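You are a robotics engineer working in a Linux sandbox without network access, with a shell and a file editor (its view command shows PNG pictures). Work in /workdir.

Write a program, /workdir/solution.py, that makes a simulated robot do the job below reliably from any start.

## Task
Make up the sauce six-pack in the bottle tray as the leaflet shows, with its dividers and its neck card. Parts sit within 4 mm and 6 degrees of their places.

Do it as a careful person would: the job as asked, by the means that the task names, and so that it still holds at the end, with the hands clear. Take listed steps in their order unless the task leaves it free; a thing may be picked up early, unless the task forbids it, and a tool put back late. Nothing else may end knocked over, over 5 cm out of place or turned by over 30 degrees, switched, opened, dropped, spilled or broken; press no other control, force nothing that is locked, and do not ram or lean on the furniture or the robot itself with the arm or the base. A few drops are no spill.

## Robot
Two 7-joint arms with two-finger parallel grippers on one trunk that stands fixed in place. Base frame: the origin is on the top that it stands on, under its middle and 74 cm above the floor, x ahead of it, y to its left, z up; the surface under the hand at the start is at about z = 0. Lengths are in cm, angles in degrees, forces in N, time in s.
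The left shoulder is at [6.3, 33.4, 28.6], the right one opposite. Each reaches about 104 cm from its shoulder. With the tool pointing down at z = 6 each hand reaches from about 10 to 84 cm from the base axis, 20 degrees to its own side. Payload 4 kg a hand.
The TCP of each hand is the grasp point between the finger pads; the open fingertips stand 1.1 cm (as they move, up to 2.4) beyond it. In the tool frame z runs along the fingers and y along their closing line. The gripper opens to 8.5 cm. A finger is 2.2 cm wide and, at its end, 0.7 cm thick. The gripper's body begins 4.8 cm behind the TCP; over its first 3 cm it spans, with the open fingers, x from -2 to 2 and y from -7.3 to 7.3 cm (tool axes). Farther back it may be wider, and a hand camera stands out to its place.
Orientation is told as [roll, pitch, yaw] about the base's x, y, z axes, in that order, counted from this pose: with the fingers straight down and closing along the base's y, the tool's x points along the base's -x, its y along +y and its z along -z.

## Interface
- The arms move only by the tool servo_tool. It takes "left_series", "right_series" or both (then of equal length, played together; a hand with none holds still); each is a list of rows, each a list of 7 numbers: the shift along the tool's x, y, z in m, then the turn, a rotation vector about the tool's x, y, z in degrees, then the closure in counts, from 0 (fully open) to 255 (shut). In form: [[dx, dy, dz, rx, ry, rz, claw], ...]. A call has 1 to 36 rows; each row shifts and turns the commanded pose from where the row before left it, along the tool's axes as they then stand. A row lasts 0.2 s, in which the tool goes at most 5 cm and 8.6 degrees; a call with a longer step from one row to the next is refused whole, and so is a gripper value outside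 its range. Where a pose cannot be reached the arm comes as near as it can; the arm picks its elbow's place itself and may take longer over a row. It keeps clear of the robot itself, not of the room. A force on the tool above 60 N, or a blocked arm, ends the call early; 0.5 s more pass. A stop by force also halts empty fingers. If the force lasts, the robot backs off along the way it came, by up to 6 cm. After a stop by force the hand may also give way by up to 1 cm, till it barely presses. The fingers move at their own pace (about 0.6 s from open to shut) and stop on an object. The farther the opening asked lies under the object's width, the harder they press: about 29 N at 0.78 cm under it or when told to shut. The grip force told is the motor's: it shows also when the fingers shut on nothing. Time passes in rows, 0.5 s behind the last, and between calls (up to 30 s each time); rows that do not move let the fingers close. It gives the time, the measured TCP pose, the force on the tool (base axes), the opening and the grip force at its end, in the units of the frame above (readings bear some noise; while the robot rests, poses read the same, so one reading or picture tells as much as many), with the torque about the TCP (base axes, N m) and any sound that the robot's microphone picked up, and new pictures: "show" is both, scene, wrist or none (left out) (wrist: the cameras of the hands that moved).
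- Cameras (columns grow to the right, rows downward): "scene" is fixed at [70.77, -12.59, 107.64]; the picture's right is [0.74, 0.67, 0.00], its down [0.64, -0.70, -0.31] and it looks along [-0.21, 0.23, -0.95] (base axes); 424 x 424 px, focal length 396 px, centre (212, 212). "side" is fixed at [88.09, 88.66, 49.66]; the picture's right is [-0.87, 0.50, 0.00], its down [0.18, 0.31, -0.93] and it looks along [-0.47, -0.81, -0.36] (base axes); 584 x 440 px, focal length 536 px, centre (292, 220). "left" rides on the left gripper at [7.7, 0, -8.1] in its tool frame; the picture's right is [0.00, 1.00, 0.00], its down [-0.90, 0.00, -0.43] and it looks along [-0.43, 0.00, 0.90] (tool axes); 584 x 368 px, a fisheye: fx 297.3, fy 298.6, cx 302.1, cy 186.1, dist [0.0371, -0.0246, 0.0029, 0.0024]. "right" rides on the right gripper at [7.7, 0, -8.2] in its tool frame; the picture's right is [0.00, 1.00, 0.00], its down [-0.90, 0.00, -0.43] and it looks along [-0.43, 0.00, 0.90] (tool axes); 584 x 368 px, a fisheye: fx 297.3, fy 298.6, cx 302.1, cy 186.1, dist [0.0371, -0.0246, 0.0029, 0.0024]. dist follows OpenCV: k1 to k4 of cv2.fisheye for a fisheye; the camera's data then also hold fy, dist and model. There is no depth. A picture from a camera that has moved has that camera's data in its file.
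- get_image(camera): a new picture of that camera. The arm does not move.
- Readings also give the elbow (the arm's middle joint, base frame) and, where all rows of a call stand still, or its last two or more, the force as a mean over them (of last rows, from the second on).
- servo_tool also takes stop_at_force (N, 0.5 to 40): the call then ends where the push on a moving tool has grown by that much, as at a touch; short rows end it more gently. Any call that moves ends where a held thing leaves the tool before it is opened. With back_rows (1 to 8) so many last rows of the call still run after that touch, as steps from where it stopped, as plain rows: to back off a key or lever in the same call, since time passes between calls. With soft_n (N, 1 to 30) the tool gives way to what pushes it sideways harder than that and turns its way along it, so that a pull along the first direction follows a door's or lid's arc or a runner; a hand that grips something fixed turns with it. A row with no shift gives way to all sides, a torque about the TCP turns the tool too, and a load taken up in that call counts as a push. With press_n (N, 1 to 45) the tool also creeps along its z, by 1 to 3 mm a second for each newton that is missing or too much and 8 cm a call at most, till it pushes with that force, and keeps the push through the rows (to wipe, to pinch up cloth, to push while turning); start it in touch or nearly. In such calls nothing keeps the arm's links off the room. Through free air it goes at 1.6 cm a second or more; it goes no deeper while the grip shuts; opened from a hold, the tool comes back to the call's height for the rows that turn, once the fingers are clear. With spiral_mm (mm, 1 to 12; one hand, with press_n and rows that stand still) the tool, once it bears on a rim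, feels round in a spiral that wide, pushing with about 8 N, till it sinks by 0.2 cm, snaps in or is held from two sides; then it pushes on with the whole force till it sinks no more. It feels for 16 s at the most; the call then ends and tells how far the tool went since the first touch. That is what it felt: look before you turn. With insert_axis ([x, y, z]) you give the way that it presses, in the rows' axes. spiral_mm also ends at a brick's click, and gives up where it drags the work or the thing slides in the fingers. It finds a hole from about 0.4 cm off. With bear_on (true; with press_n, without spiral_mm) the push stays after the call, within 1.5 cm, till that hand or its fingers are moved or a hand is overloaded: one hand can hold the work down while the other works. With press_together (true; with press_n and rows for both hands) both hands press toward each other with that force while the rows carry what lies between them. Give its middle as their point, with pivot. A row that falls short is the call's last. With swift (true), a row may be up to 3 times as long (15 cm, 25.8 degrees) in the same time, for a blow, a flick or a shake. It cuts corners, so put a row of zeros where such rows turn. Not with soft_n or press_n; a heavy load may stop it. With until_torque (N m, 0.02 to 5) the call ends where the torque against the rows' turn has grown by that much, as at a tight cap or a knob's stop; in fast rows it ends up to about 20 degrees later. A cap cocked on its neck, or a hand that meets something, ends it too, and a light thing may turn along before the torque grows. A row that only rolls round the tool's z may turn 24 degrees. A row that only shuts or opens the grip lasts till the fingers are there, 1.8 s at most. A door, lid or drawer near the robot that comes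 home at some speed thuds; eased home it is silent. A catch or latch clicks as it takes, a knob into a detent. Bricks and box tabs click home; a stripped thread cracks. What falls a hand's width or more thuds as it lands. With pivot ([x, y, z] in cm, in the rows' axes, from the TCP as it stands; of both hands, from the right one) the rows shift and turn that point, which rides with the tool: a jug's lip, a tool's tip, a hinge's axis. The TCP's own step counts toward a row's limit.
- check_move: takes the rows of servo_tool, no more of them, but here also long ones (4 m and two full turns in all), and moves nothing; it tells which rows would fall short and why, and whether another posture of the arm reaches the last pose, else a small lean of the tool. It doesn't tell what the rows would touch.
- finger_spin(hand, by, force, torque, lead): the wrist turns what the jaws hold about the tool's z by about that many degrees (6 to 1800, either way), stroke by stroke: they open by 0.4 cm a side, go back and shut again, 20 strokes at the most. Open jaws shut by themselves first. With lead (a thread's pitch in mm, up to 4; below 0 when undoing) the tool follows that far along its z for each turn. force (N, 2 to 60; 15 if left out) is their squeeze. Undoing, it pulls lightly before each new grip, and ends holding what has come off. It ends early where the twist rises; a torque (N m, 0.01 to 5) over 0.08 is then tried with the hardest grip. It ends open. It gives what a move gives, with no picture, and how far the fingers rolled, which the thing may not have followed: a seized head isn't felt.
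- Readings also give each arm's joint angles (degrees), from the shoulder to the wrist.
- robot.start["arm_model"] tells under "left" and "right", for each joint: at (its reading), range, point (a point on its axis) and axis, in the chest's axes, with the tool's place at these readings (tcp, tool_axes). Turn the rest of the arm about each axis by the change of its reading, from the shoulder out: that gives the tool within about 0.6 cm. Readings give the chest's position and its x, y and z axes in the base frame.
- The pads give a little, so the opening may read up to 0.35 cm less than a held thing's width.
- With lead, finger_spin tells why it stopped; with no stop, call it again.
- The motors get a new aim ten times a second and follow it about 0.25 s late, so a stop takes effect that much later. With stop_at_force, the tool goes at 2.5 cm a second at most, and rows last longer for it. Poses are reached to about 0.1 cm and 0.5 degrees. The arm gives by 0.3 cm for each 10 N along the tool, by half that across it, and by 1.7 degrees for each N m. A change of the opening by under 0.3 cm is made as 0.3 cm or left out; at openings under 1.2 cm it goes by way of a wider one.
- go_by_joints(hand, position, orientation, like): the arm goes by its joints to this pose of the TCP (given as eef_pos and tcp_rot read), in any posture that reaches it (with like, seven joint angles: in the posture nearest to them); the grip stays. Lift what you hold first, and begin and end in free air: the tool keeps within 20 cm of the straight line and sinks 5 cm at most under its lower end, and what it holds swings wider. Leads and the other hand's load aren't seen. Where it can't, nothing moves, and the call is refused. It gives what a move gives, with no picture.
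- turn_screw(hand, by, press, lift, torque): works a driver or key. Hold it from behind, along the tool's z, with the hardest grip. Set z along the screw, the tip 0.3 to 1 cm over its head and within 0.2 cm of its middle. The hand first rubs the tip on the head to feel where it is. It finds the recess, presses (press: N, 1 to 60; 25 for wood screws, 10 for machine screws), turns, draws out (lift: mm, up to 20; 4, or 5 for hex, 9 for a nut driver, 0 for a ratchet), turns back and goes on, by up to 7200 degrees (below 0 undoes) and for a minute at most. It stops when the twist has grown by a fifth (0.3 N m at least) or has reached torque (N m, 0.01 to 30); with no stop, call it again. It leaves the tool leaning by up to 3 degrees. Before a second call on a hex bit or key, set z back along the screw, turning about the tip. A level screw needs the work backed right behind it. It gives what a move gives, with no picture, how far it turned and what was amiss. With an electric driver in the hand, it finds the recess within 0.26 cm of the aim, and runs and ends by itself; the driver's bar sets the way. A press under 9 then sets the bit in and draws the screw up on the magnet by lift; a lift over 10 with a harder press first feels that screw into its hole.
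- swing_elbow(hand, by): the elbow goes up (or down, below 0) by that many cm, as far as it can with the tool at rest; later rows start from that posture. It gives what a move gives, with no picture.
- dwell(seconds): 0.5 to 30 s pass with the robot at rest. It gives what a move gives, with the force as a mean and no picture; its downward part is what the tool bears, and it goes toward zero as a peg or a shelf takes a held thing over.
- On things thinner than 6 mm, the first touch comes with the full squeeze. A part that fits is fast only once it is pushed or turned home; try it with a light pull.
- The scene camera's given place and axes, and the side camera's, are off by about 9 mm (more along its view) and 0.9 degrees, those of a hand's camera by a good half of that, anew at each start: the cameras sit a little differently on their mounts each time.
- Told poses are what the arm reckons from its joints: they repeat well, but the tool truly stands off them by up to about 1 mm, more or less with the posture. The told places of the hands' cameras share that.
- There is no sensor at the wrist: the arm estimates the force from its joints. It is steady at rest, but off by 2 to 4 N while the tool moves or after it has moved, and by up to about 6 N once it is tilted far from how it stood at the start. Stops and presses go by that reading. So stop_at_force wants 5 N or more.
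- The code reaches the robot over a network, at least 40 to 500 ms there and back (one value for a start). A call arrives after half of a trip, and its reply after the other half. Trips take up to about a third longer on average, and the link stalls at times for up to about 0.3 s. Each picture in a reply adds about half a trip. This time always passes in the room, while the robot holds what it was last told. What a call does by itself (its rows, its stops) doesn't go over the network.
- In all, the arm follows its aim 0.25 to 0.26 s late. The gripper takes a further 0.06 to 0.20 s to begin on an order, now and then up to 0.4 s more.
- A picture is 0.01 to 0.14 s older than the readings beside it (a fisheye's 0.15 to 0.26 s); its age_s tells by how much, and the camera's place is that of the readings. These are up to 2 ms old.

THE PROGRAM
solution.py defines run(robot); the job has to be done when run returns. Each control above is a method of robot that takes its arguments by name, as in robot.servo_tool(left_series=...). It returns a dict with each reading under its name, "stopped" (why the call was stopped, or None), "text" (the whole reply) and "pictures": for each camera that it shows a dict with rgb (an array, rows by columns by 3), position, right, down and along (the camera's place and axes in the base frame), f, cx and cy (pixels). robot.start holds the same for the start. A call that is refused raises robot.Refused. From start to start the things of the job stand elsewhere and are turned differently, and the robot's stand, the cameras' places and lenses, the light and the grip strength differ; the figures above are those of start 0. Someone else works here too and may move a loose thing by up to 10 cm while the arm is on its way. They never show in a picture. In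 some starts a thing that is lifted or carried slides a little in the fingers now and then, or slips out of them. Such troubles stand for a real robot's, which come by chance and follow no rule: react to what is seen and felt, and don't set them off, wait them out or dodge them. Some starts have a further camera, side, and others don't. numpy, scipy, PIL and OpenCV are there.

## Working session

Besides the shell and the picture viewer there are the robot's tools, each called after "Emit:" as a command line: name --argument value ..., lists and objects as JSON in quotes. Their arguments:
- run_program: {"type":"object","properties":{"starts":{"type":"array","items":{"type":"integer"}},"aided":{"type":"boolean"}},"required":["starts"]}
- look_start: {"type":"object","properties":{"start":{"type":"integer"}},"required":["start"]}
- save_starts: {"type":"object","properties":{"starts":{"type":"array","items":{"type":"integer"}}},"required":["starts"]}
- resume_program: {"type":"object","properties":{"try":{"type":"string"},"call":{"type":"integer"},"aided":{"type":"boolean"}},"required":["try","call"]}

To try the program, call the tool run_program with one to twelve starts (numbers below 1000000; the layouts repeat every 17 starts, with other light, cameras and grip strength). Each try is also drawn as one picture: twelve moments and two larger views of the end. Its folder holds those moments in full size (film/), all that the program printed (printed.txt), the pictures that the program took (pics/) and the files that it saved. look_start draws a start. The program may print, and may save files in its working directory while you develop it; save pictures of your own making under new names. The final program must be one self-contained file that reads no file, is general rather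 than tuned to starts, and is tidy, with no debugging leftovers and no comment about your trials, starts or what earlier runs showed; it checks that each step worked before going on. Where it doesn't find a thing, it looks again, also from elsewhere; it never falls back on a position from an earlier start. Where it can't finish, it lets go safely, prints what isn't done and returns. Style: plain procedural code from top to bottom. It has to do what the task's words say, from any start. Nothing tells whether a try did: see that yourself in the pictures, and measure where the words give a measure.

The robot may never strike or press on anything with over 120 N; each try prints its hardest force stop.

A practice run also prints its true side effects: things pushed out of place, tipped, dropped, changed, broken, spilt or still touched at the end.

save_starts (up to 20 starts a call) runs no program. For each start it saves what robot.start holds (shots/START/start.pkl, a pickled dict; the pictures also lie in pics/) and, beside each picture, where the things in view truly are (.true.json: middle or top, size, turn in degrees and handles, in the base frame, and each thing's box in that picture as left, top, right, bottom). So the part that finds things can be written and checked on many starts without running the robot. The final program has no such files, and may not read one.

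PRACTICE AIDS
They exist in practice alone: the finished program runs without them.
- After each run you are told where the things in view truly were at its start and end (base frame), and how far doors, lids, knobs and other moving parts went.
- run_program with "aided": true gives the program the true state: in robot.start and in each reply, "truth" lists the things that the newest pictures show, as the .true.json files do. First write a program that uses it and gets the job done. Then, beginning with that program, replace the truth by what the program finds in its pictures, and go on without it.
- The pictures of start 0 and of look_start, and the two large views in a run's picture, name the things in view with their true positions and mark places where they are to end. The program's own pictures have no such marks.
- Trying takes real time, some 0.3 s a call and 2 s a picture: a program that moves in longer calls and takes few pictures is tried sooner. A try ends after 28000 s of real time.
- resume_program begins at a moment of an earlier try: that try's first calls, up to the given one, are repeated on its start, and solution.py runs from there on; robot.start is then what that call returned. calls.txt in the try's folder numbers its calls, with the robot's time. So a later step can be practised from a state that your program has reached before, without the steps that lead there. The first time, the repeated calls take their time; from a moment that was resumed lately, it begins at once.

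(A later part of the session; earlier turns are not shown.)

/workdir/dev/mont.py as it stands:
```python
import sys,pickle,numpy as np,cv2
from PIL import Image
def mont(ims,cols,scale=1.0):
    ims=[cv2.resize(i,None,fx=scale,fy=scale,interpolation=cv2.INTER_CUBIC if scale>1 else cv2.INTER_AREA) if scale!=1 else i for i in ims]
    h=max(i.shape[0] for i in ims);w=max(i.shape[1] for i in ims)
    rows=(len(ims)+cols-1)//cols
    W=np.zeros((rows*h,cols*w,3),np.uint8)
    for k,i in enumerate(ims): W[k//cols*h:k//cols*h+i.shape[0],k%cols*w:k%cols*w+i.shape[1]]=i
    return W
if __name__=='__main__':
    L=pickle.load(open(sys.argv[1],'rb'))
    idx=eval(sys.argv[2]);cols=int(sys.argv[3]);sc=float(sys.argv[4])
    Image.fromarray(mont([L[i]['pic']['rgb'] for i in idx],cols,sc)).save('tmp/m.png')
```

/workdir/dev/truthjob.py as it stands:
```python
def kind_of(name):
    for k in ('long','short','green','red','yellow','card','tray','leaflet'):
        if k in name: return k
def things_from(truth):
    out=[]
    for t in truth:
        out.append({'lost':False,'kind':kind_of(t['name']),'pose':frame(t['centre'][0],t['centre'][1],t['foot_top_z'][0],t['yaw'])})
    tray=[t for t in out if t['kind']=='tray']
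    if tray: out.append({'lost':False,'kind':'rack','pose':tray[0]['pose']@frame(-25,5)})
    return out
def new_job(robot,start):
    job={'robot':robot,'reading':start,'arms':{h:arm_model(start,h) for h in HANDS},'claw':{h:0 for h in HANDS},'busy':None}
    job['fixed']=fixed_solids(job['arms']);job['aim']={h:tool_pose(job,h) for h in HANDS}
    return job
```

Emit:
run_program --starts '[300,301,302,303,304,305,306,307,308,309,310,311]'

```text
start 300: the program ran to its end; ended at 565 s after 276 calls; force stops 0; side effects: none; picture: runs/020_start300/film.png
truly, at the start (base frame, cm): long divider middle [14.9, 13.4, 3.5], turned 45.0 degrees; short divider middle [20.5, 7.8, 3.5], turned 45.0 degrees; short divider middle [17.7, 10.6, 3.5], turned 45.0 degrees; red sauce bottle middle [51.7, 30.9, 6.5], turned 114.0 degrees; red sauce bottle middle [55.8, 42.4, 6.5], turned -168.0 degrees; green sauce bottle middle [63.6, 57.8, 6.5], turned 117.0 degrees; green sauce bottle middle [44.0, 15.4, 6.5], turned -177.0 degrees; yellow sauce bottle middle [39.3, 44.3, 6.5], turned 11.0 degrees; yellow sauce bottle middle [69.6, 31.2, 6.5], turned 105.0 degrees; neck card middle [37.3, 2.5, 3.2], turned 143.0 degrees; six-pack leaflet middle [26.3, 53.3, 13.3], turned 44.0 degrees; bottle tray middle [38.9, 24.7, 2.6], turned 45.0 degrees
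truly, at the end (base frame, cm): long divider middle [38.9, 24.7, 3.2], turned 45.0 degrees; short divider middle [40.8, 26.7, 3.2], turned -45.0 degrees; short divider middle [37.1, 22.8, 3.2], turned -45.0 degrees; red sauce bottle middle [40.8, 30.4, 6.7], turned 130.0 degrees; red sauce bottle middle [37.0, 19.0, 6.7], turned 176.0 degrees; green sauce bottle middle [40.8, 22.9, 6.7], turned 135.0 degrees; green sauce bottle middle [37.0, 26.5, 6.7], turned -162.0 degrees; yellow sauce bottle middle [33.3, 22.9, 6.7], turned -2.0 degrees; yellow sauce bottle middle [44.7, 26.6, 6.7], turned 154.0 degrees; neck card middle [38.9, 24.7, 12.5], turned -135.0 degrees
The six-pack is made up.
t 564.7 calls 276 cpu 35 MB 255

start 301: the program ran to its end; ended at 769 s after 352 calls; force stops 0; side effects: none; picture: runs/020_start301/film.png
truly, at the start (base frame, cm): long divider middle [29.0, 50.0, 3.5], turned -90.0 degrees; short divider middle [21.0, 50.0, 3.5], turned -90.0 degrees; short divider middle [25.0, 50.0, 3.5], turned -90.0 degrees; red sauce bottle middle [21.9, -15.3, 6.5], turned -149.0 degrees; red sauce bottle middle [12.8, 4.2, 6.5], turned 54.0 degrees; green sauce bottle middle [41.8, -14.2, 6.5], turned -142.0 degrees; green sauce bottle middle [7.5, 13.3, 6.5], turned 108.0 degrees; yellow sauce bottle middle [2.6, -20.7, 6.5], turned -178.0 degrees; yellow sauce bottle middle [28.5, -6.2, 6.5], turned 97.0 degrees; neck card middle [9.0, 62.4, 3.2], turned 61.0 degrees; six-pack leaflet middle [51.5, 24.5, 13.3], turned -106.0 degrees; bottle tray middle [20.0, 25.0, 2.6], turned -90.0 degrees
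truly, at the end (base frame, cm): long divider middle [19.8, 25.1, 3.2], turned 90.0 degrees; short divider middle [19.8, 27.8, 3.2], turned 180.0 degrees; short divider middle [19.8, 22.4, 3.2], turned 180.0 degrees; red sauce bottle middle [22.6, 19.8, 6.7], turned 176.0 degrees; red sauce bottle middle [17.2, 30.5, 6.7], turned 16.0 degrees; green sauce bottle middle [22.6, 25.1, 6.7], turned -137.0 degrees; green sauce bottle middle [17.3, 25.1, 6.7], turned 106.0 degrees; yellow sauce bottle middle [22.6, 30.4, 6.7], turned -163.0 degrees; yellow sauce bottle middle [17.2, 19.7, 6.7], turned 122.0 degrees; neck card middle [20.0, 25.1, 12.5], turned -90.0 degrees
Trouble: the right arm did not arrive (stopped (right hand): the held thing left the tool; the commanded pose is now the measured one).
The six-pack is made up.
t 768.8 calls 352 cpu 57 MB 255

start 302: the program ran to its end; ended at 841 s after 425 calls; force stops 0; side effects: none; picture: runs/020_start302/film.png
truly, at the start (base frame, cm): long divider middle [7.8, -14.9, 3.5], turned 45.0 degrees; short divider middle [13.4, -20.5, 3.5], turned 45.0 degrees; short divider middle [10.6, -17.7, 3.5], turned 45.0 degrees; red sauce bottle middle [44.6, 9.4, 6.5], turned -114.0 degrees; red sauce bottle middle [60.6, 8.0, 6.5], turned 27.0 degrees; green sauce bottle middle [53.7, 2.2, 6.5], turned -159.0 degrees; green sauce bottle middle [40.4, -16.3, 6.5], turned -85.0 degrees; yellow sauce bottle middle [51.1, -11.1, 6.5], turned 1.0 degrees; yellow sauce bottle middle [61.9, 21.4, 6.5], turned -145.0 degrees; neck card middle [27.0, -32.5, 3.2], turned -130.0 degrees; bottle tray middle [31.8, -3.5, 2.6], turned 45.0 degrees; six-pack leaflet middle [19.5, 19.5, 13.3], turned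 45.0 degrees
truly, at the end (base frame, cm): long divider middle [31.6, -3.6, 3.2], turned 44.0 degrees; short divider middle [29.8, -5.5, 3.2], turned -46.0 degrees; short divider middle [33.6, -1.8, 3.2], turned 134.0 degrees; red sauce bottle middle [33.6, 2.0, 6.7], turned -117.0 degrees; red sauce bottle middle [30.0, -9.1, 6.7], turned 12.0 degrees; green sauce bottle middle [29.9, -1.9, 6.7], turned 162.0 degrees; green sauce bottle middle [33.6, -5.4, 6.7], turned -99.0 degrees; yellow sauce bottle middle [26.1, -5.5, 6.7], turned 47.0 degrees; yellow sauce bottle middle [37.5, -1.6, 6.7], turned 149.0 degrees; neck card middle [31.8, -3.6, 12.6], turned -135.0 degrees
Trouble: the short divider is not in the hand.
Trouble: the left arm did not arrive (stopped (left hand): the held thing left the tool; the commanded pose is now the measured one).
Trouble: the left arm did not arrive (stopped (left hand): the held thing left the tool; the commanded pose is now the measured one).
Trouble: the yellow bottle is not in the hand.
The six-pack is made up.
t 840.7 calls 425 cpu 61 MB 254

start 303: the program ran to its end; ended at 419 s after 214 calls; force stops 0; side effects: none; picture: runs/020_start303/film.png
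truly, at the start (base frame, cm): long divider middle [11.0, 0.0, 3.5], turned 90.0 degrees; short divider middle [19.0, 0.0, 3.5], turned 90.0 degrees; short divider middle [15.0, 0.0, 3.5], turned 90.0 degrees; red sauce bottle middle [18.6, 41.1, 6.5], turned -23.0 degrees; red sauce bottle middle [9.8, 20.6, 6.5], turned -121.0 degrees; green sauce bottle middle [-5.3, 56.7, 6.5], turned 102.0 degrees; green sauce bottle middle [34.7, 27.3, 6.5], turned -62.0 degrees; yellow sauce bottle middle [5.0, 53.8, 6.5], turned 81.0 degrees; yellow sauce bottle middle [16.0, 67.7, 6.5], turned -120.0 degrees; neck card middle [30.4, 2.9, 3.2], turned -14.0 degrees; bottle tray middle [20.0, 25.0, 2.6], turned 90.0 degrees
truly, at the end (base frame, cm): long divider middle [20.0, 24.9, 3.2], turned -90.0 degrees; short divider middle [20.0, 22.3, 3.2], turned -180.0 degrees; short divider middle [19.9, 27.5, 3.2], turned 0.0 degrees; red sauce bottle middle [14.3, 36.3, 2.9], turned -15.0 degrees; red sauce bottle middle [17.3, 30.3, 6.7], turned -130.0 degrees; green sauce bottle middle [22.7, 24.9, 6.7], turned 71.0 degrees; green sauce bottle middle [17.3, 25.1, 6.7], turned -42.0 degrees; yellow sauce bottle middle [5.0, 53.8, 6.5], turned 81.0 degrees; yellow sauce bottle middle [16.0, 67.7, 6.5], turned -120.0 degrees; neck card middle [30.4, 2.9, 3.2], turned -14.0 degrees
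Trouble: the right arm did not arrive (stopped (right hand): the held thing left the tool; the commanded pose is now the measured one).
Trouble: the red bottle is not in the hand.
Trouble: the left arm finds no free way.
Trouble: the left arm finds no free way.
Trouble: the left arm finds no free way.
Not in place: red bottle, yellow bottle, yellow bottle, neck card.
t 418.5 calls 214 cpu 27 MB 254

start 304: the program ran to its end; ended at 581 s after 340 calls; force stops 0; side effects: none; picture: runs/020_start304/film.png
truly, at the start (base frame, cm): long divider middle [29.0, 50.0, 3.5], turned -90.0 degrees; short divider middle [21.0, 50.0, 3.5], turned -90.0 degrees; short divider middle [25.0, 50.0, 3.5], turned -90.0 degrees; red sauce bottle middle [17.3, -1.0, 6.5], turned 74.0 degrees; red sauce bottle middle [20.3, 8.8, 6.5], turned -90.0 degrees; green sauce bottle middle [27.3, 7.3, 6.5], turned 88.0 degrees; green sauce bottle middle [8.8, 14.3, 6.5], turned 78.0 degrees; yellow sauce bottle middle [35.1, 0.0, 6.5], turned -32.0 degrees; yellow sauce bottle middle [20.4, -9.9, 6.5], turned 20.0 degrees; neck card middle [8.7, 47.9, 3.2], turned 96.0 degrees; six-pack leaflet middle [46.9, 32.8, 13.3], turned -94.0 degrees; bottle tray middle [20.0, 25.0, 2.6], turned -90.0 degrees
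truly, at the end (base frame, cm): long divider middle [20.0, 25.0, 3.2], turned 90.0 degrees; short divider middle [20.0, 22.4, 3.2], turned 0.0 degrees; short divider middle [19.9, 27.6, 3.2], turned -180.0 degrees; red sauce bottle middle [22.7, 19.8, 6.7], turned 44.0 degrees; red sauce bottle middle [17.3, 30.4, 6.7], turned -114.0 degrees; green sauce bottle middle [17.4, 25.1, 6.7], turned 52.0 degrees; green sauce bottle middle [22.7, 25.1, 6.7], turned 112.0 degrees; yellow sauce bottle middle [17.3, 19.8, 6.7], turned 1.0 degrees; yellow sauce bottle middle [22.7, 30.5, 6.7], turned -36.0 degrees; neck card middle [20.0, 25.1, 12.5], turned -90.0 degrees
Trouble: the long divider does not go down into its place.
Trouble: the left arm did not arrive (stopped (left hand): the held thing left the tool; the commanded pose is now the measured one).
The six-pack is made up.
t 580.8 calls 340 cpu 40 MB 256

start 305: the program ran to its end; ended at 544 s after 277 calls; force stops 0; side effects: none; picture: runs/020_start305/film.png
truly, at the start (base frame, cm): long divider middle [29.0, 50.0, 3.5], turned -90.0 degrees; short divider middle [21.0, 50.0, 3.5], turned -90.0 degrees; short divider middle [25.0, 50.0, 3.5], turned -90.0 degrees; red sauce bottle middle [34.5, 2.1, 6.5], turned -74.0 degrees; red sauce bottle middle [16.3, 7.9, 6.5], turned -44.0 degrees; green sauce bottle middle [21.3, -14.9, 6.5], turned 36.0 degrees; green sauce bottle middle [27.0, 2.0, 6.5], turned 104.0 degrees; yellow sauce bottle middle [31.6, 20.7, 6.5], turned -118.0 degrees; yellow sauce bottle middle [22.0, -6.3, 6.5], turned -95.0 degrees; neck card middle [9.6, 49.7, 3.2], turned -77.0 degrees; six-pack leaflet middle [49.0, 30.9, 13.3], turned -84.0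 degrees; bottle tray middle [20.0, 25.0, 2.6], turned -90.0 degrees
truly, at the end (base frame, cm): long divider middle [19.9, 24.9, 3.2], turned 90.0 degrees; short divider middle [19.8, 27.6, 3.2], turned -180.0 degrees; short divider middle [19.9, 22.3, 3.2], turned 180.0 degrees; red sauce bottle middle [17.4, 30.3, 6.7], turned -77.0 degrees; red sauce bottle middle [22.7, 19.7, 6.7], turned -46.0 degrees; green sauce bottle middle [22.7, 25.1, 6.7], turned 125.0 degrees; green sauce bottle middle [17.4, 25.0, 6.7], turned 68.0 degrees; yellow sauce bottle middle [17.3, 19.6, 6.7], turned -111.0 degrees; yellow sauce bottle middle [22.7, 30.3, 6.7], turned -38.0 degrees; neck card middle [20.0, 25.1, 12.5], turned 90.0 degrees
The six-pack is made up.
t 543.7 calls 277 cpu 37 MB 254

start 306: the program ran to its end; ended at 488 s after 271 calls; force stops 0; side effects: none; picture: runs/020_start306/film.png
truly, at the start (base frame, cm): long divider middle [31.0, -20.0, 3.5], turned 90.0 degrees; short divider middle [39.0, -20.0, 3.5], turned 90.0 degrees; short divider middle [35.0, -20.0, 3.5], turned 90.0 degrees; red sauce bottle middle [41.4, 20.8, 6.5], turned -20.0 degrees; red sauce bottle middle [58.2, 26.0, 6.5], turned -12.0 degrees; green sauce bottle middle [26.8, 43.4, 6.5], turned -167.0 degrees; green sauce bottle middle [33.4, 29.6, 6.5], turned 26.0 degrees; yellow sauce bottle middle [56.0, -2.1, 6.5], turned 148.0 degrees; yellow sauce bottle middle [48.3, 37.5, 6.5], turned -34.0 degrees; neck card middle [52.5, -20.0, 3.2], turned -161.0 degrees; six-pack leaflet middle [18.2, 1.0, 13.3], turned 92.0 degrees; bottle tray middle [40.0, 5.0, 2.6], turned 90.0 degrees
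truly, at the end (base frame, cm): long divider middle [40.0, 5.0, 3.2], turned 90.0 degrees; short divider middle [40.0, 2.4, 3.2], turned -180.0 degrees; short divider middle [40.0, 7.6, 3.2], turned 180.0 degrees; red sauce bottle middle [37.3, 10.2, 6.7], turned -20.0 degrees; red sauce bottle middle [42.5, -0.3, 6.7], turned -11.0 degrees; green sauce bottle middle [42.6, 4.9, 6.7], turned 69.0 degrees; green sauce bottle middle [37.4, 5.0, 6.7], turned -29.0 degrees; yellow sauce bottle middle [37.3, -0.5, 6.7], turned 119.0 degrees; yellow sauce bottle middle [42.7, 10.4, 6.7], turned -92.0 degrees; neck card middle [40.0, 5.0, 12.6], turned -90.0 degrees
The six-pack is made up.
t 487.8 calls 271 cpu 32 MB 255

start 307: the program ran to its end; ended at 411 s after 234 calls; force stops 0; side effects: none; picture: runs/020_start307/film.png
truly, at the start (base frame, cm): long divider middle [21.9, -0.7, 3.5], turned 45.0 degrees; short divider middle [27.6, -6.4, 3.5], turned 45.0 degrees; short divider middle [24.7, -3.5, 3.5], turned 45.0 degrees; red sauce bottle middle [63.6, 48.1, 6.5], turned -82.0 degrees; red sauce bottle middle [52.7, 1.5, 6.5], turned -107.0 degrees; green sauce bottle middle [53.1, 29.5, 6.5], turned 155.0 degrees; green sauce bottle middle [62.0, 18.8, 6.5], turned -171.0 degrees; yellow sauce bottle middle [69.4, 9.1, 6.5], turned -23.0 degrees; yellow sauce bottle middle [71.3, 21.3, 6.5], turned -3.0 degrees; neck card middle [34.5, -15.8, 3.2], turned 132.0 degrees; six-pack leaflet middle [23.0, 24.2, 13.3], turned 41.0 degrees; bottle tray middle [46.0, 10.6, 2.6], turned 45.0 degrees
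truly, at the end (base frame, cm): long divider middle [45.9, 10.7, 3.2], turned 45.0 degrees; short divider middle [47.7, 12.6, 3.2], turned -45.0 degrees; short divider middle [44.0, 8.8, 3.2], turned -45.0 degrees; red sauce bottle middle [44.0, 5.0, 6.7], turned -97.0 degrees; red sauce bottle middle [47.8, 16.2, 6.7], turned -93.0 degrees; green sauce bottle middle [44.0, 12.6, 6.7], turned 112.0 degrees; green sauce bottle middle [47.9, 8.8, 6.7], turned 144.0 degrees; yellow sauce bottle middle [51.7, 12.5, 6.7], turned 22.0 degrees; yellow sauce bottle middle [40.3, 8.8, 6.7], turned -20.0 degrees; neck card middle [45.9, 10.7, 12.5], turned -135.0 degrees
The six-pack is made up.
t 410.9 calls 234 cpu 31 MB 256

start 308: the program ran to its end; ended at 566 s after 300 calls; force stops 0; side effects: none; picture: runs/020_start308/film.png
truly, at the start (base frame, cm): long divider middle [29.0, 50.0, 3.5], turned -90.0 degrees; short divider middle [21.0, 50.0, 3.5], turned -90.0 degrees; short divider middle [25.0, 50.0, 3.5], turned -90.0 degrees; red sauce bottle middle [10.3, 20.7, 6.5], turned -161.0 degrees; red sauce bottle middle [11.2, 13.1, 6.5], turned -94.0 degrees; green sauce bottle middle [4.2, -16.7, 6.5], turned -152.0 degrees; green sauce bottle middle [25.0, -6.8, 6.5], turned 123.0 degrees; yellow sauce bottle middle [35.9, 27.1, 6.5], turned 62.0 degrees; yellow sauce bottle middle [29.4, 9.4, 6.5], turned 43.0 degrees; neck card middle [6.9, 48.5, 3.2], turned -99.0 degrees; six-pack leaflet middle [51.2, 20.9, 13.3], turned -92.0 degrees; bottle tray middle [20.0, 25.0, 2.6], turned -90.0 degrees
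truly, at the end (base frame, cm): long divider middle [20.0, 25.2, 3.2], turned 90.0 degrees; short divider middle [20.0, 27.8, 3.2], turned 180.0 degrees; short divider middle [19.9, 22.5, 3.2], turned 180.0 degrees; red sauce bottle middle [17.5, 30.4, 6.7], turned 169.0 degrees; red sauce bottle middle [22.7, 19.8, 6.7], turned -124.0 degrees; green sauce bottle middle [22.8, 25.2, 6.7], turned -9.0 degrees; green sauce bottle middle [17.5, 25.1, 6.7], turned -155.0 degrees; yellow sauce bottle middle [22.7, 30.5, 6.7], turned 62.0 degrees; yellow sauce bottle middle [17.4, 19.7, 6.7], turned 72.0 degrees; neck card middle [20.1, 25.2, 12.5], turned 90.0 degrees
The six-pack is made up.
t 566.3 calls 300 cpu 28 MB 256

start 309: the program ran to its end; ended at 515 s after 275 calls; force stops 0; side effects: none; picture: runs/020_start309/film.png
truly, at the start (base frame, cm): long divider middle [31.0, -20.0, 3.5], turned 90.0 degrees; short divider middle [39.0, -20.0, 3.5], turned 90.0 degrees; short divider middle [35.0, -20.0, 3.5], turned 90.0 degrees; red sauce bottle middle [44.1, 36.5, 6.5], turned -125.0 degrees; red sauce bottle middle [20.1, 29.4, 6.5], turned 93.0 degrees; green sauce bottle middle [50.7, 46.9, 6.5], turned -145.0 degrees; green sauce bottle middle [50.1, 11.7, 6.5], turned -155.0 degrees; yellow sauce bottle middle [34.9, 45.9, 6.5], turned -117.0 degrees; yellow sauce bottle middle [35.8, 20.9, 6.5], turned 126.0 degrees; neck card middle [49.9, -14.0, 3.2], turned -47.0 degrees; bottle tray middle [40.0, 5.0, 2.6], turned 90.0 degrees; six-pack leaflet middle [17.1, -2.6, 13.3], turned 94.0 degrees
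truly, at the end (base frame, cm): long divider middle [40.1, 5.0, 3.2], turned 90.0 degrees; short divider middle [40.1, 2.3, 3.2], turned 180.0 degrees; short divider middle [40.1, 7.7, 3.2], turned -180.0 degrees; red sauce bottle middle [37.4, 10.3, 6.7], turned -129.0 degrees; red sauce bottle middle [42.7, -0.2, 6.7], turned 63.0 degrees; green sauce bottle middle [42.7, 5.1, 6.7], turned 123.0 degrees; green sauce bottle middle [37.4, 5.0, 6.7], turned 176.0 degrees; yellow sauce bottle middle [42.7, 10.4, 6.7], turned 153.0 degrees; yellow sauce bottle middle [37.4, -0.2, 6.7], turned 126.0 degrees; neck card middle [40.0, 5.1, 12.4], turned -90.0 degrees
The six-pack is made up.
t 515.3 calls 275 cpu 31 MB 253

start 310: the program ran to its end; ended at 531 s after 253 calls; force stops 0; side effects: none; picture: runs/020_start310/film.png
truly, at the start (base frame, cm): long divider middle [14.8, -7.8, 3.5], turned 45.0 degrees; short divider middle [20.5, -13.4, 3.5], turned 45.0 degrees; short divider middle [17.7, -10.6, 3.5], turned 45.0 degrees; red sauce bottle middle [51.5, 8.6, 6.5], turned 81.0 degrees; red sauce bottle middle [57.2, 34.9, 6.5], turned 108.0 degrees; green sauce bottle middle [58.3, 13.4, 6.5], turned -37.0 degrees; green sauce bottle middle [52.7, 45.5, 6.5], turned -90.0 degrees; yellow sauce bottle middle [49.5, -9.9, 6.5], turned -36.0 degrees; yellow sauce bottle middle [76.1, 15.0, 6.5], turned -109.0 degrees; neck card middle [29.4, -20.0, 3.2], turned 145.0 degrees; six-pack leaflet middle [24.0, 24.8, 13.3], turned 45.0 degrees; bottle tray middle [38.9, 3.5, 2.6], turned 45.0 degrees
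truly, at the end (base frame, cm): long divider middle [38.9, 3.5, 3.2], turned 45.0 degrees; short divider middle [40.7, 5.4, 3.2], turned -45.0 degrees; short divider middle [37.0, 1.6, 3.2], turned -45.0 degrees; red sauce bottle middle [40.8, 9.2, 6.7], turned 67.0 degrees; red sauce bottle middle [37.0, -2.2, 6.7], turned 35.0 degrees; green sauce bottle middle [37.0, 5.4, 6.7], turned -51.0 degrees; green sauce bottle middle [40.7, 1.5, 6.7], turned -138.0 degrees; yellow sauce bottle middle [33.3, 1.7, 6.7], turned -79.0 degrees; yellow sauce bottle middle [44.6, 5.4, 6.7], turned -158.0 degrees; neck card middle [38.9, 3.5, 12.5], turned -135.0 degrees
The six-pack is made up.
t 530.7 calls 253 cpu 30 MB 255

start 311: the program ran to its end; ended at 436 s after 240 calls; force stops 0; side effects: none; picture: runs/020_start311/film.png
truly, at the start (base frame, cm): long divider middle [29.0, 50.0, 3.5], turned -90.0 degrees; short divider middle [21.0, 50.0, 3.5], turned -90.0 degrees; short divider middle [25.0, 50.0, 3.5], turned -90.0 degrees; red sauce bottle middle [41.0, -4.1, 6.5], turned -131.0 degrees; red sauce bottle middle [25.2, -16.4, 6.5], turned -119.0 degrees; green sauce bottle middle [10.7, 11.4, 6.5], turned 173.0 degrees; green sauce bottle middle [7.9, 21.9, 6.5], turned -137.0 degrees; yellow sauce bottle middle [25.2, -8.0, 6.5], turned -39.0 degrees; yellow sauce bottle middle [27.7, 3.9, 6.5], turned -168.0 degrees; neck card middle [6.0, 46.9, 3.2], turned -13.0 degrees; six-pack leaflet middle [47.2, 37.0, 13.3], turned -76.0 degrees; bottle tray middle [20.0, 25.0, 2.6], turned -90.0 degrees
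truly, at the end (base frame, cm): long divider middle [20.0, 24.9, 3.2], turned 90.0 degrees; short divider middle [20.0, 27.6, 3.2], turned -180.0 degrees; short divider middle [20.0, 22.2, 3.2], turned 180.0 degrees; red sauce bottle middle [17.3, 30.3, 6.7], turned -126.0 degrees; red sauce bottle middle [22.6, 19.6, 6.7], turned -119.0 degrees; green sauce bottle middle [17.3, 24.9, 6.7], turned 172.0 degrees; green sauce bottle middle [22.6, 24.9, 6.7], turned -101.0 degrees; yellow sauce bottle middle [22.6, 30.3, 6.7], turned -33.0 degrees; yellow sauce bottle middle [17.3, 19.7, 6.7], turned -162.0 degrees; neck card middle [20.0, 25.0, 12.5], turned 90.0 degrees
The six-pack is made up.
t 436.4 calls 240 cpu 34 MB 255
```

```bash
cd /workdir; grep -v "fitted\|set_grip\|====" runs/020_start303/log.txt | cut -c1-200 | tail -32; echo; grep -v "====" runs/020_start304/log.txt | cut -c1-170 | sed -n 16,50p
```

```text
[ 289.9 c143] lower -> (True, array([ 0.03,  0.01,  0.  ,  0.1 , -0.1 , -0.01]), [0.8, 0.3, 0.9]) (0.0s)
[ 292.4 c146]     evidence [17.9  0. ]
[ 292.4 c146] sits_right -> (True, 52, 'green at [17.38 24.97  6.75] yaw 90.0 lean 0') (0.1s)
[ 292.4 c146] plan_step -> left cost 3.3 grip 2.6,5.0 lean 10 to [22.68 24.97  0.3 ] lean 0 | green at [-4.99 56.43  6.45] yaw 3.1 lean 0 (0.4s)
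[ 310.4 c154] approach -> (True, 'green at [-5.16 56.56  6.45] yaw 4.4 lean 0') (0.3s)
[ 319.5 c158] take -> 2.6 (0.0s)
[ 326.1 c161] aim_at_tray -> [ 0.03  0.07 -0.01 -0.01 -0.   -0.05] (0.0s)
[ 331.3 c163] lower -> (True, array([ 0.  , -0.02, -0.01, -0.04, -0.1 , -0.25]), [-2.1, -0.4, -0.1]) (0.0s)
[ 333.9 c166]     evidence [12.9  0. ]
[ 333.9 c166] sits_right -> (True, 57, 'green at [22.68 24.97  6.75] yaw 90.0 lean 0') (0.1s)
[ 333.9 c166] plan_step -> right cost 3.7 grip 2.6,5.0 lean 20 to [17.38 30.27  0.3 ] lean 0 | red at [ 9.84 20.62  6.45] yaw 1.6 lean 0 (1.1s)
[ 353.3 c175] approach -> (True, 'red at [ 9.8  20.54  6.45] yaw 6.5 lean 0') (0.4s)
[ 362.8 c179] take -> 2.55 (0.0s)
[ 368.5 c183] aim_at_tray -> [-0.04  0.06  0.02 -0.03  0.   -0.09] (0.0s)
[ 373.8 c185] lower -> (True, array([-0.  ,  0.05, -0.03, -0.2 ,  0.2 , -0.01]), [0.0, -1.7, 1.5]) (0.0s)
[ 376.3 c188]     evidence [16.5  1.3]
[ 376.3 c188] sits_right -> (True, 62, 'red at [17.38 30.27  6.75] yaw 90.0 lean 0') (0.1s)
[ 376.3 c188] plan_step -> right cost 3.1 grip 2.6,5.0 lean 20 to [22.68 19.67  0.3 ] lean 0 | red at [18.63 41.01  6.45] yaw -2.4 lean 0 (1.1s)
[ 382.8 c194] approach -> (True, 'red at [18.57 41.06  6.45] yaw 0.6 lean 0') (0.3s)
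[ 391.7 c198] take TROUBLE the red bottle is not in the hand
[ 391.7 c198] PRINT Trouble: the red bottle is not in the hand.
[ 391.7 c198] free_hands 
[ 397.8 c203] find_again red LOST at [18.59 41.04 13.93] yaw 120.6 lean 0
[ 397.8 c203] find_again TROUBLE the left arm finds no free way
[ 397.8 c203] PRINT Trouble: the left arm finds no free way.
[ 399.8 c205] find_again red LOST at [18.59 41.04 13.93] yaw 120.6 lean 0
[ 399.8 c205] find_again TROUBLE the left arm finds no free way
[ 399.8 c205] PRINT Trouble: the left arm finds no free way.
[ 401.7 c207] find_again red LOST at [18.59 41.04 13.93] yaw 120.6 lean 0
[ 401.7 c207] find_again TROUBLE the left arm finds no free way
[ 401.7 c207] PRINT Trouble: the left arm finds no free way.
[ 418.5 c214] PRINT Not in place: red bottle, yellow bottle, yellow bottle, neck card.

[ 104.5 c42] plan_step -> left cost 6.2 grip 0.3,2.6 lean 30 to [20.07 25.02  0.3 ] lean 0 | long at [28.97 50.24  3.5 ] yaw 90.0 lean 0 (0.2s)
[ 106.7 c43] set_grip -> ('left', 2.6, 2.56) (0.0s)
[ 114.5 c50]     fitted [20, 23] long at [29.12 50.07  3.5 ] yaw 90.0 lean 0 211 0.95
[ 114.5 c50] approach -> (True, 'long at [29.11 50.07  3.5 ] yaw 90.0 lean 0') (0.6s)
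[ 120.1 c53] set_grip -> ('left', 0, 0.28) (0.0s)
[ 121.5 c54] take -> 0.28 (0.0s)
[ 126.2 c56]     fitted [24] tray at [20.14 25.    2.6 ] yaw 90.0 lean 0 153 0.96
[ 126.2 c56] aim_at_tray -> [-0.02  0.07 -0.01  0.02 -0.   -0.03] (0.0s)
[ 127.4 c58]   stopped servo_tool stopped in row 2 (left hand): the force on the tool changed by as much as was asked; the commanded pose now lies on the row's line, as f
[ 130.9 c61]   stopped servo_tool stopped in row 2 (left hand): the force on the tool changed by as much as was asked; the commanded pose now lies on the row's line, as f
[ 134.3 c64]   stopped servo_tool stopped in row 1 (left hand): the force on the tool changed by as much as was asked; the commanded pose now lies on the row's line, as f
[ 137.2 c67]   stopped servo_tool stopped in row 1 (left hand): the force on the tool changed by as much as was asked; the commanded pose now lies on the row's line, as f
[ 140.0 c70]   stopped servo_tool stopped in row 1 (left hand): the force on the tool changed by as much as was asked; the commanded pose now lies on the row's line, as f
[ 142.9 c73]   stopped servo_tool stopped in row 1 (left hand): the force on the tool changed by as much as was asked; the commanded pose now lies on the row's line, as f
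[ 146.0 c76]   stopped servo_tool stopped in row 1 (left hand): the force on the tool changed by as much as was asked; the commanded pose now lies on the row's line, as f
[ 148.2 c77] lower -> (False, array([ 2.56, -0.09, -3.59, -0.02,  0.  ,  0.04]), [-0.9, -2.8, -1.5]) (0.0s)
[ 149.2 c78] PRINT Trouble: the long divider does not go down into its place.
[ 149.2 c78] free_hands 
[ 150.3 c79] put_back 
[ 150.3 c80]   stopped go_by_joints stopped (left hand): the held thing left the tool; the commanded pose is now the measured one
[ 152.9 c80] put_back TROUBLE the left arm did not arrive (stopped (left hand): the held thing left the tool; the commanded pose is now the measured one)
[ 152.9 c80] free_hands TROUBLE the left arm did not arrive (stopped (left hand): the held thing left the tool; the commanded pose is now the measured one)
[ 152.9 c80] PRINT Trouble: the left arm did not arrive (stopped (left hand): the held thing left the tool; the commanded pose is now the measured one).
[ 152.9 c80] free_hands 
[ 155.2 c82] set_grip -> ('left', 2.6, 2.6) (0.0s)
[ 157.8 c85] find_again long LOST at [21.09 29.66 10.87] yaw -25.9 lean 0
[ 177.2 c96]     fitted [25, 26, 27, 28, 29, 30] card at [ 8.83 47.98  3.2 ] yaw 96.1 lean 0 746 0.99
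[ 177.2 c96]     fitted [25, 26, 27, 28, 29, 30] green at [27.46  7.37  6.45] yaw -0.4 lean 0 130 0.98
[ 177.2 c96]     fitted [25, 26, 27, 28, 29, 30] green at [ 8.97 14.31  6.45] yaw -0.7 lean 0 83 0.92
[ 177.2 c96]     fitted [25, 26, 27, 28, 29, 30] red at [17.46 -1.    6.45] yaw 0.3 lean 0 55 0.9
[ 177.2 c96]     fitted [25, 26, 27, 28, 29, 30] red at [20.44  8.82  6.45] yaw -1.2 lean 0 83 0.91
[ 177.2 c96]     fitted [25, 26, 27, 28, 29, 30] yellow at [35.19  0.06  6.45] yaw 0.3 lean 0 58 0.94
[ 177.2 c96]     fitted [25, 26, 27, 28, 29, 30] yellow at [20.51 -9.77  6.45] yaw -2.2 lean 0 32 0.91
[ 177.2 c96]     fitted [25, 26, 27, 28, 29, 30] short at [25.12 50.1   3.5 ] yaw 89.6 lean 0 249 0.77
[ 177.2 c96]     fitted [25, 26, 27, 28, 29, 30] short at [21.11 50.11  3.5 ] yaw 89.7 lean 1 327 0.88
```

View /workdir/runs/020_start303/film.png

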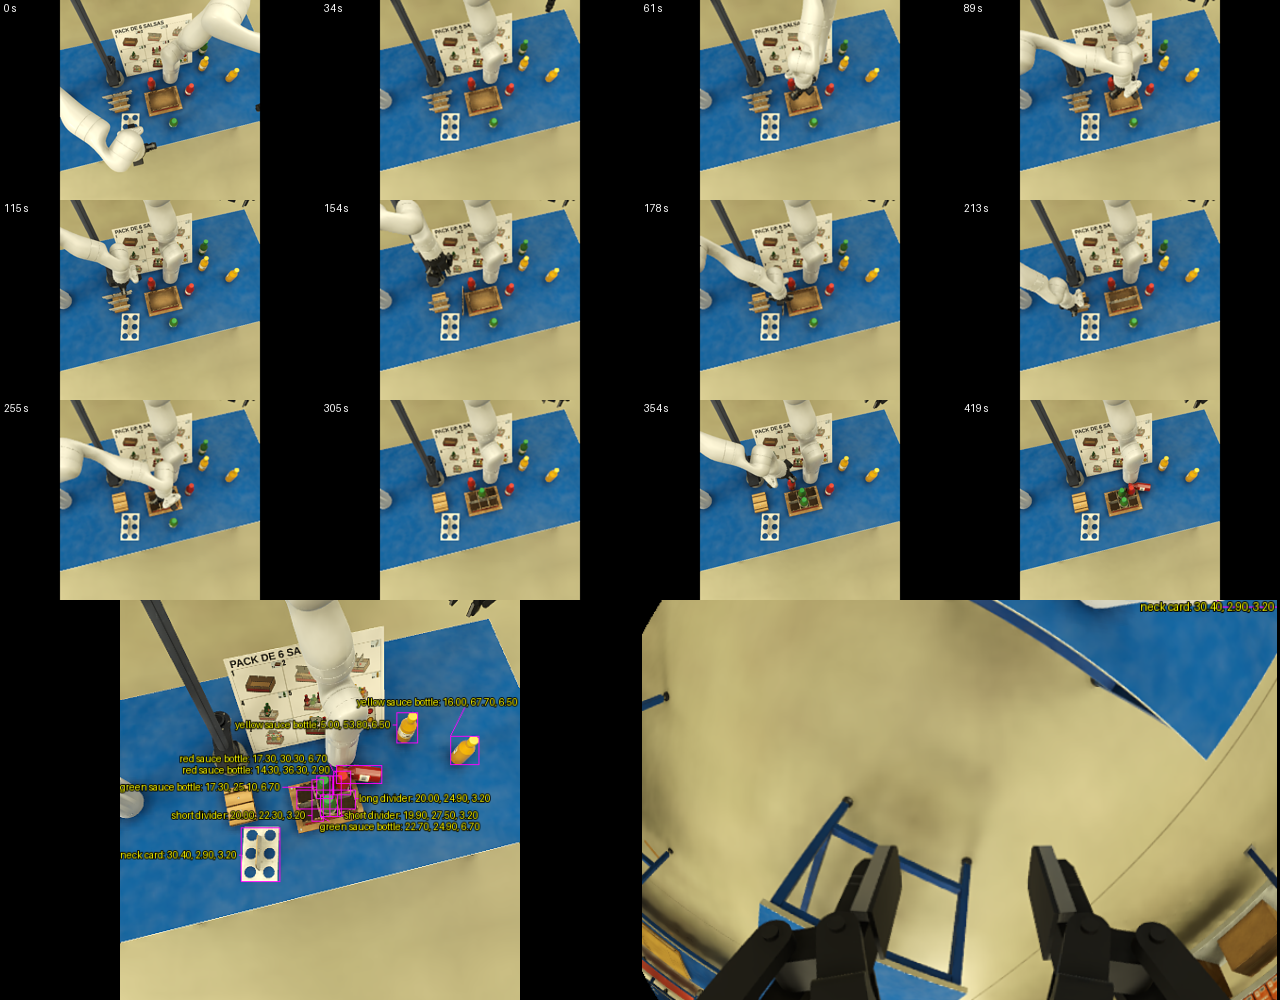

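```bash
cd /workdir; ls; wc -l src/*; cat dev/lib.py
```

```text
build.sh
dev
pics
runs
shots
solution.py
src
start0
tmp
  114 src/10_base.py
   54 src/15_shapes.py
  382 src/20_arm.py
  415 src/30_vision.py
  479 src/40_plan.py
  236 src/45_find.py
  301 src/50_job.py
 1981 total
import sys,pickle,glob,time
sys.path.insert(0,'/workdir/dev')
from mont import mont
from PIL import Image
for f in sorted(glob.glob('/workdir/src/*.py')): exec(compile(open(f).read(),f,'exec'))
exec(open('/workdir/dev/truthjob.py').read())
def show(ims,cols,scale=1.0,name='tmp/m.png'): Image.fromarray(mont(ims,cols,scale)).save(name)
def draw(view,things,reach=4,S=2):
    im=cv2.resize(view['rgb'],None,fx=S,fy=S,interpolation=cv2.INTER_CUBIC)
    for t in things:
        m,_,_=sightings(view,t,reach);P=seen_points(view,t)
        for uv,e in zip(project(view,carry(t['pose'],P)),m):
            c=(255,0,255) if np.isnan(e) else (0,255,0) if abs(e)<1 else (255,128,0)
            cv2.circle(im,tuple(np.rint((uv+.5)*S-.5).astype(int).tolist()),1,c,-1)
    return im
_st=pickle.load(open('/workdir/shots/0/start.pkl','rb'));ARMS={h:arm_model(_st,h) for h in HANDS}
def logview(l,M):
    balls=np.concatenate([arm_balls(ARMS[h],np.radians(l['r'][h+'_joint angles']))[:(-4 if h==l['cam'] else None)] for h in HANDS])
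    return make_view(l['pic'],M[l['cam']],balls)
PAL=np.array([(0,0,0),(0,0,255),(140,80,20),(255,255,255),(0,200,0),(255,0,0),(255,255,0)],np.uint8)
np.set_printoptions(precision=2,suppress=True,linewidth=180)
def calibrated(L):
    first=[l['tag'] for l in L].index('grip')
    ls=L[:first]+[l for l in L[first:] if l['tag']=='tray']
    M={c:np.zeros(6) for c in('left','right','scene')}
    V=[logview(l,M) for l in ls]
    tray=[t for l in L for t in things_from(l['truth']) if t['kind']=='tray'][0];T0=tray['pose']
    fit(V,[tray],[ON_TABLE],(14,8,4,2,2),list(M.values()))
    return M,tray,T0
def toolof(l):
    return tool_pose({'reading':l['r']},l['cam'])
def load(run):
    return sum(stream(f'/workdir/runs/{run}/log.pkl'),[])
def stream(p):
    f=open(p,'rb')
    while True:
        try: yield pickle.load(f)
        except (EOFError,pickle.UnpicklingError): return
def V(l,mount=None): return make_view(l['pic'],l['mount'] if mount is None else mount,robot_balls({'arms':ARMS,'reading':l['r']},l['cam']))
def img(l): return np.asarray(l['pic']['rgb'])

def seen_points(view,t):
    P,_=outline(view,t['kind'],t['pose']);local=carry(inv(camera_pose(view))@t['pose'],P)
    seen=(local[:,2]>1)&(norm(local)<sample(view['depth'],pixels(view,local))+.5)
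    if t['kind'] in COLOURS: seen&=P[:,2]>BOTTLE_SHOULDER
    return P[seen]
def old(things): return [{'kind':t['kind'],'pose':t['pose'],'lost':t.get('lost',t.get('state')=='lost')} for t in things]
def job_at(L,n):
    l=L[n];job=new_job(None,{**_st,**l['r']});job['things']=old(l['things']);job['held']={};job['busy']=l['cam'] if l['cam'] in HANDS else 'left'
    job['edge']=table_edge_in([V(x) for x in L[:11]])
    for k in ('tray','rack'): job[k]=[t for t in job['things'] if t['kind']==k][0]
    return job
def err(thing,truth):
    c=centre_of(thing);ts=sorted([t for t in truth if kind_of(t['name'])==thing['kind']],key=lambda t:norm(c-t['centre']))
    return f"{thing['kind']} {c} lean {lean_of(thing['pose']):.0f}"+(f" err {c-ts[0]['centre']} tilt {ts[0]['tilt']}" if ts else '')
def state_at(run,call):
    S={k:v for d in stream(f'/workdir/runs/{run}/states.pkl') for k,v in d.items()};L=load(run)
    job=S[call][0];l=[l for l in L if l['call']<=call][-1]
    job['reading']={**_st,**l['r']};job['robot']=None;job.setdefault('drags',6)
    return job,L
```

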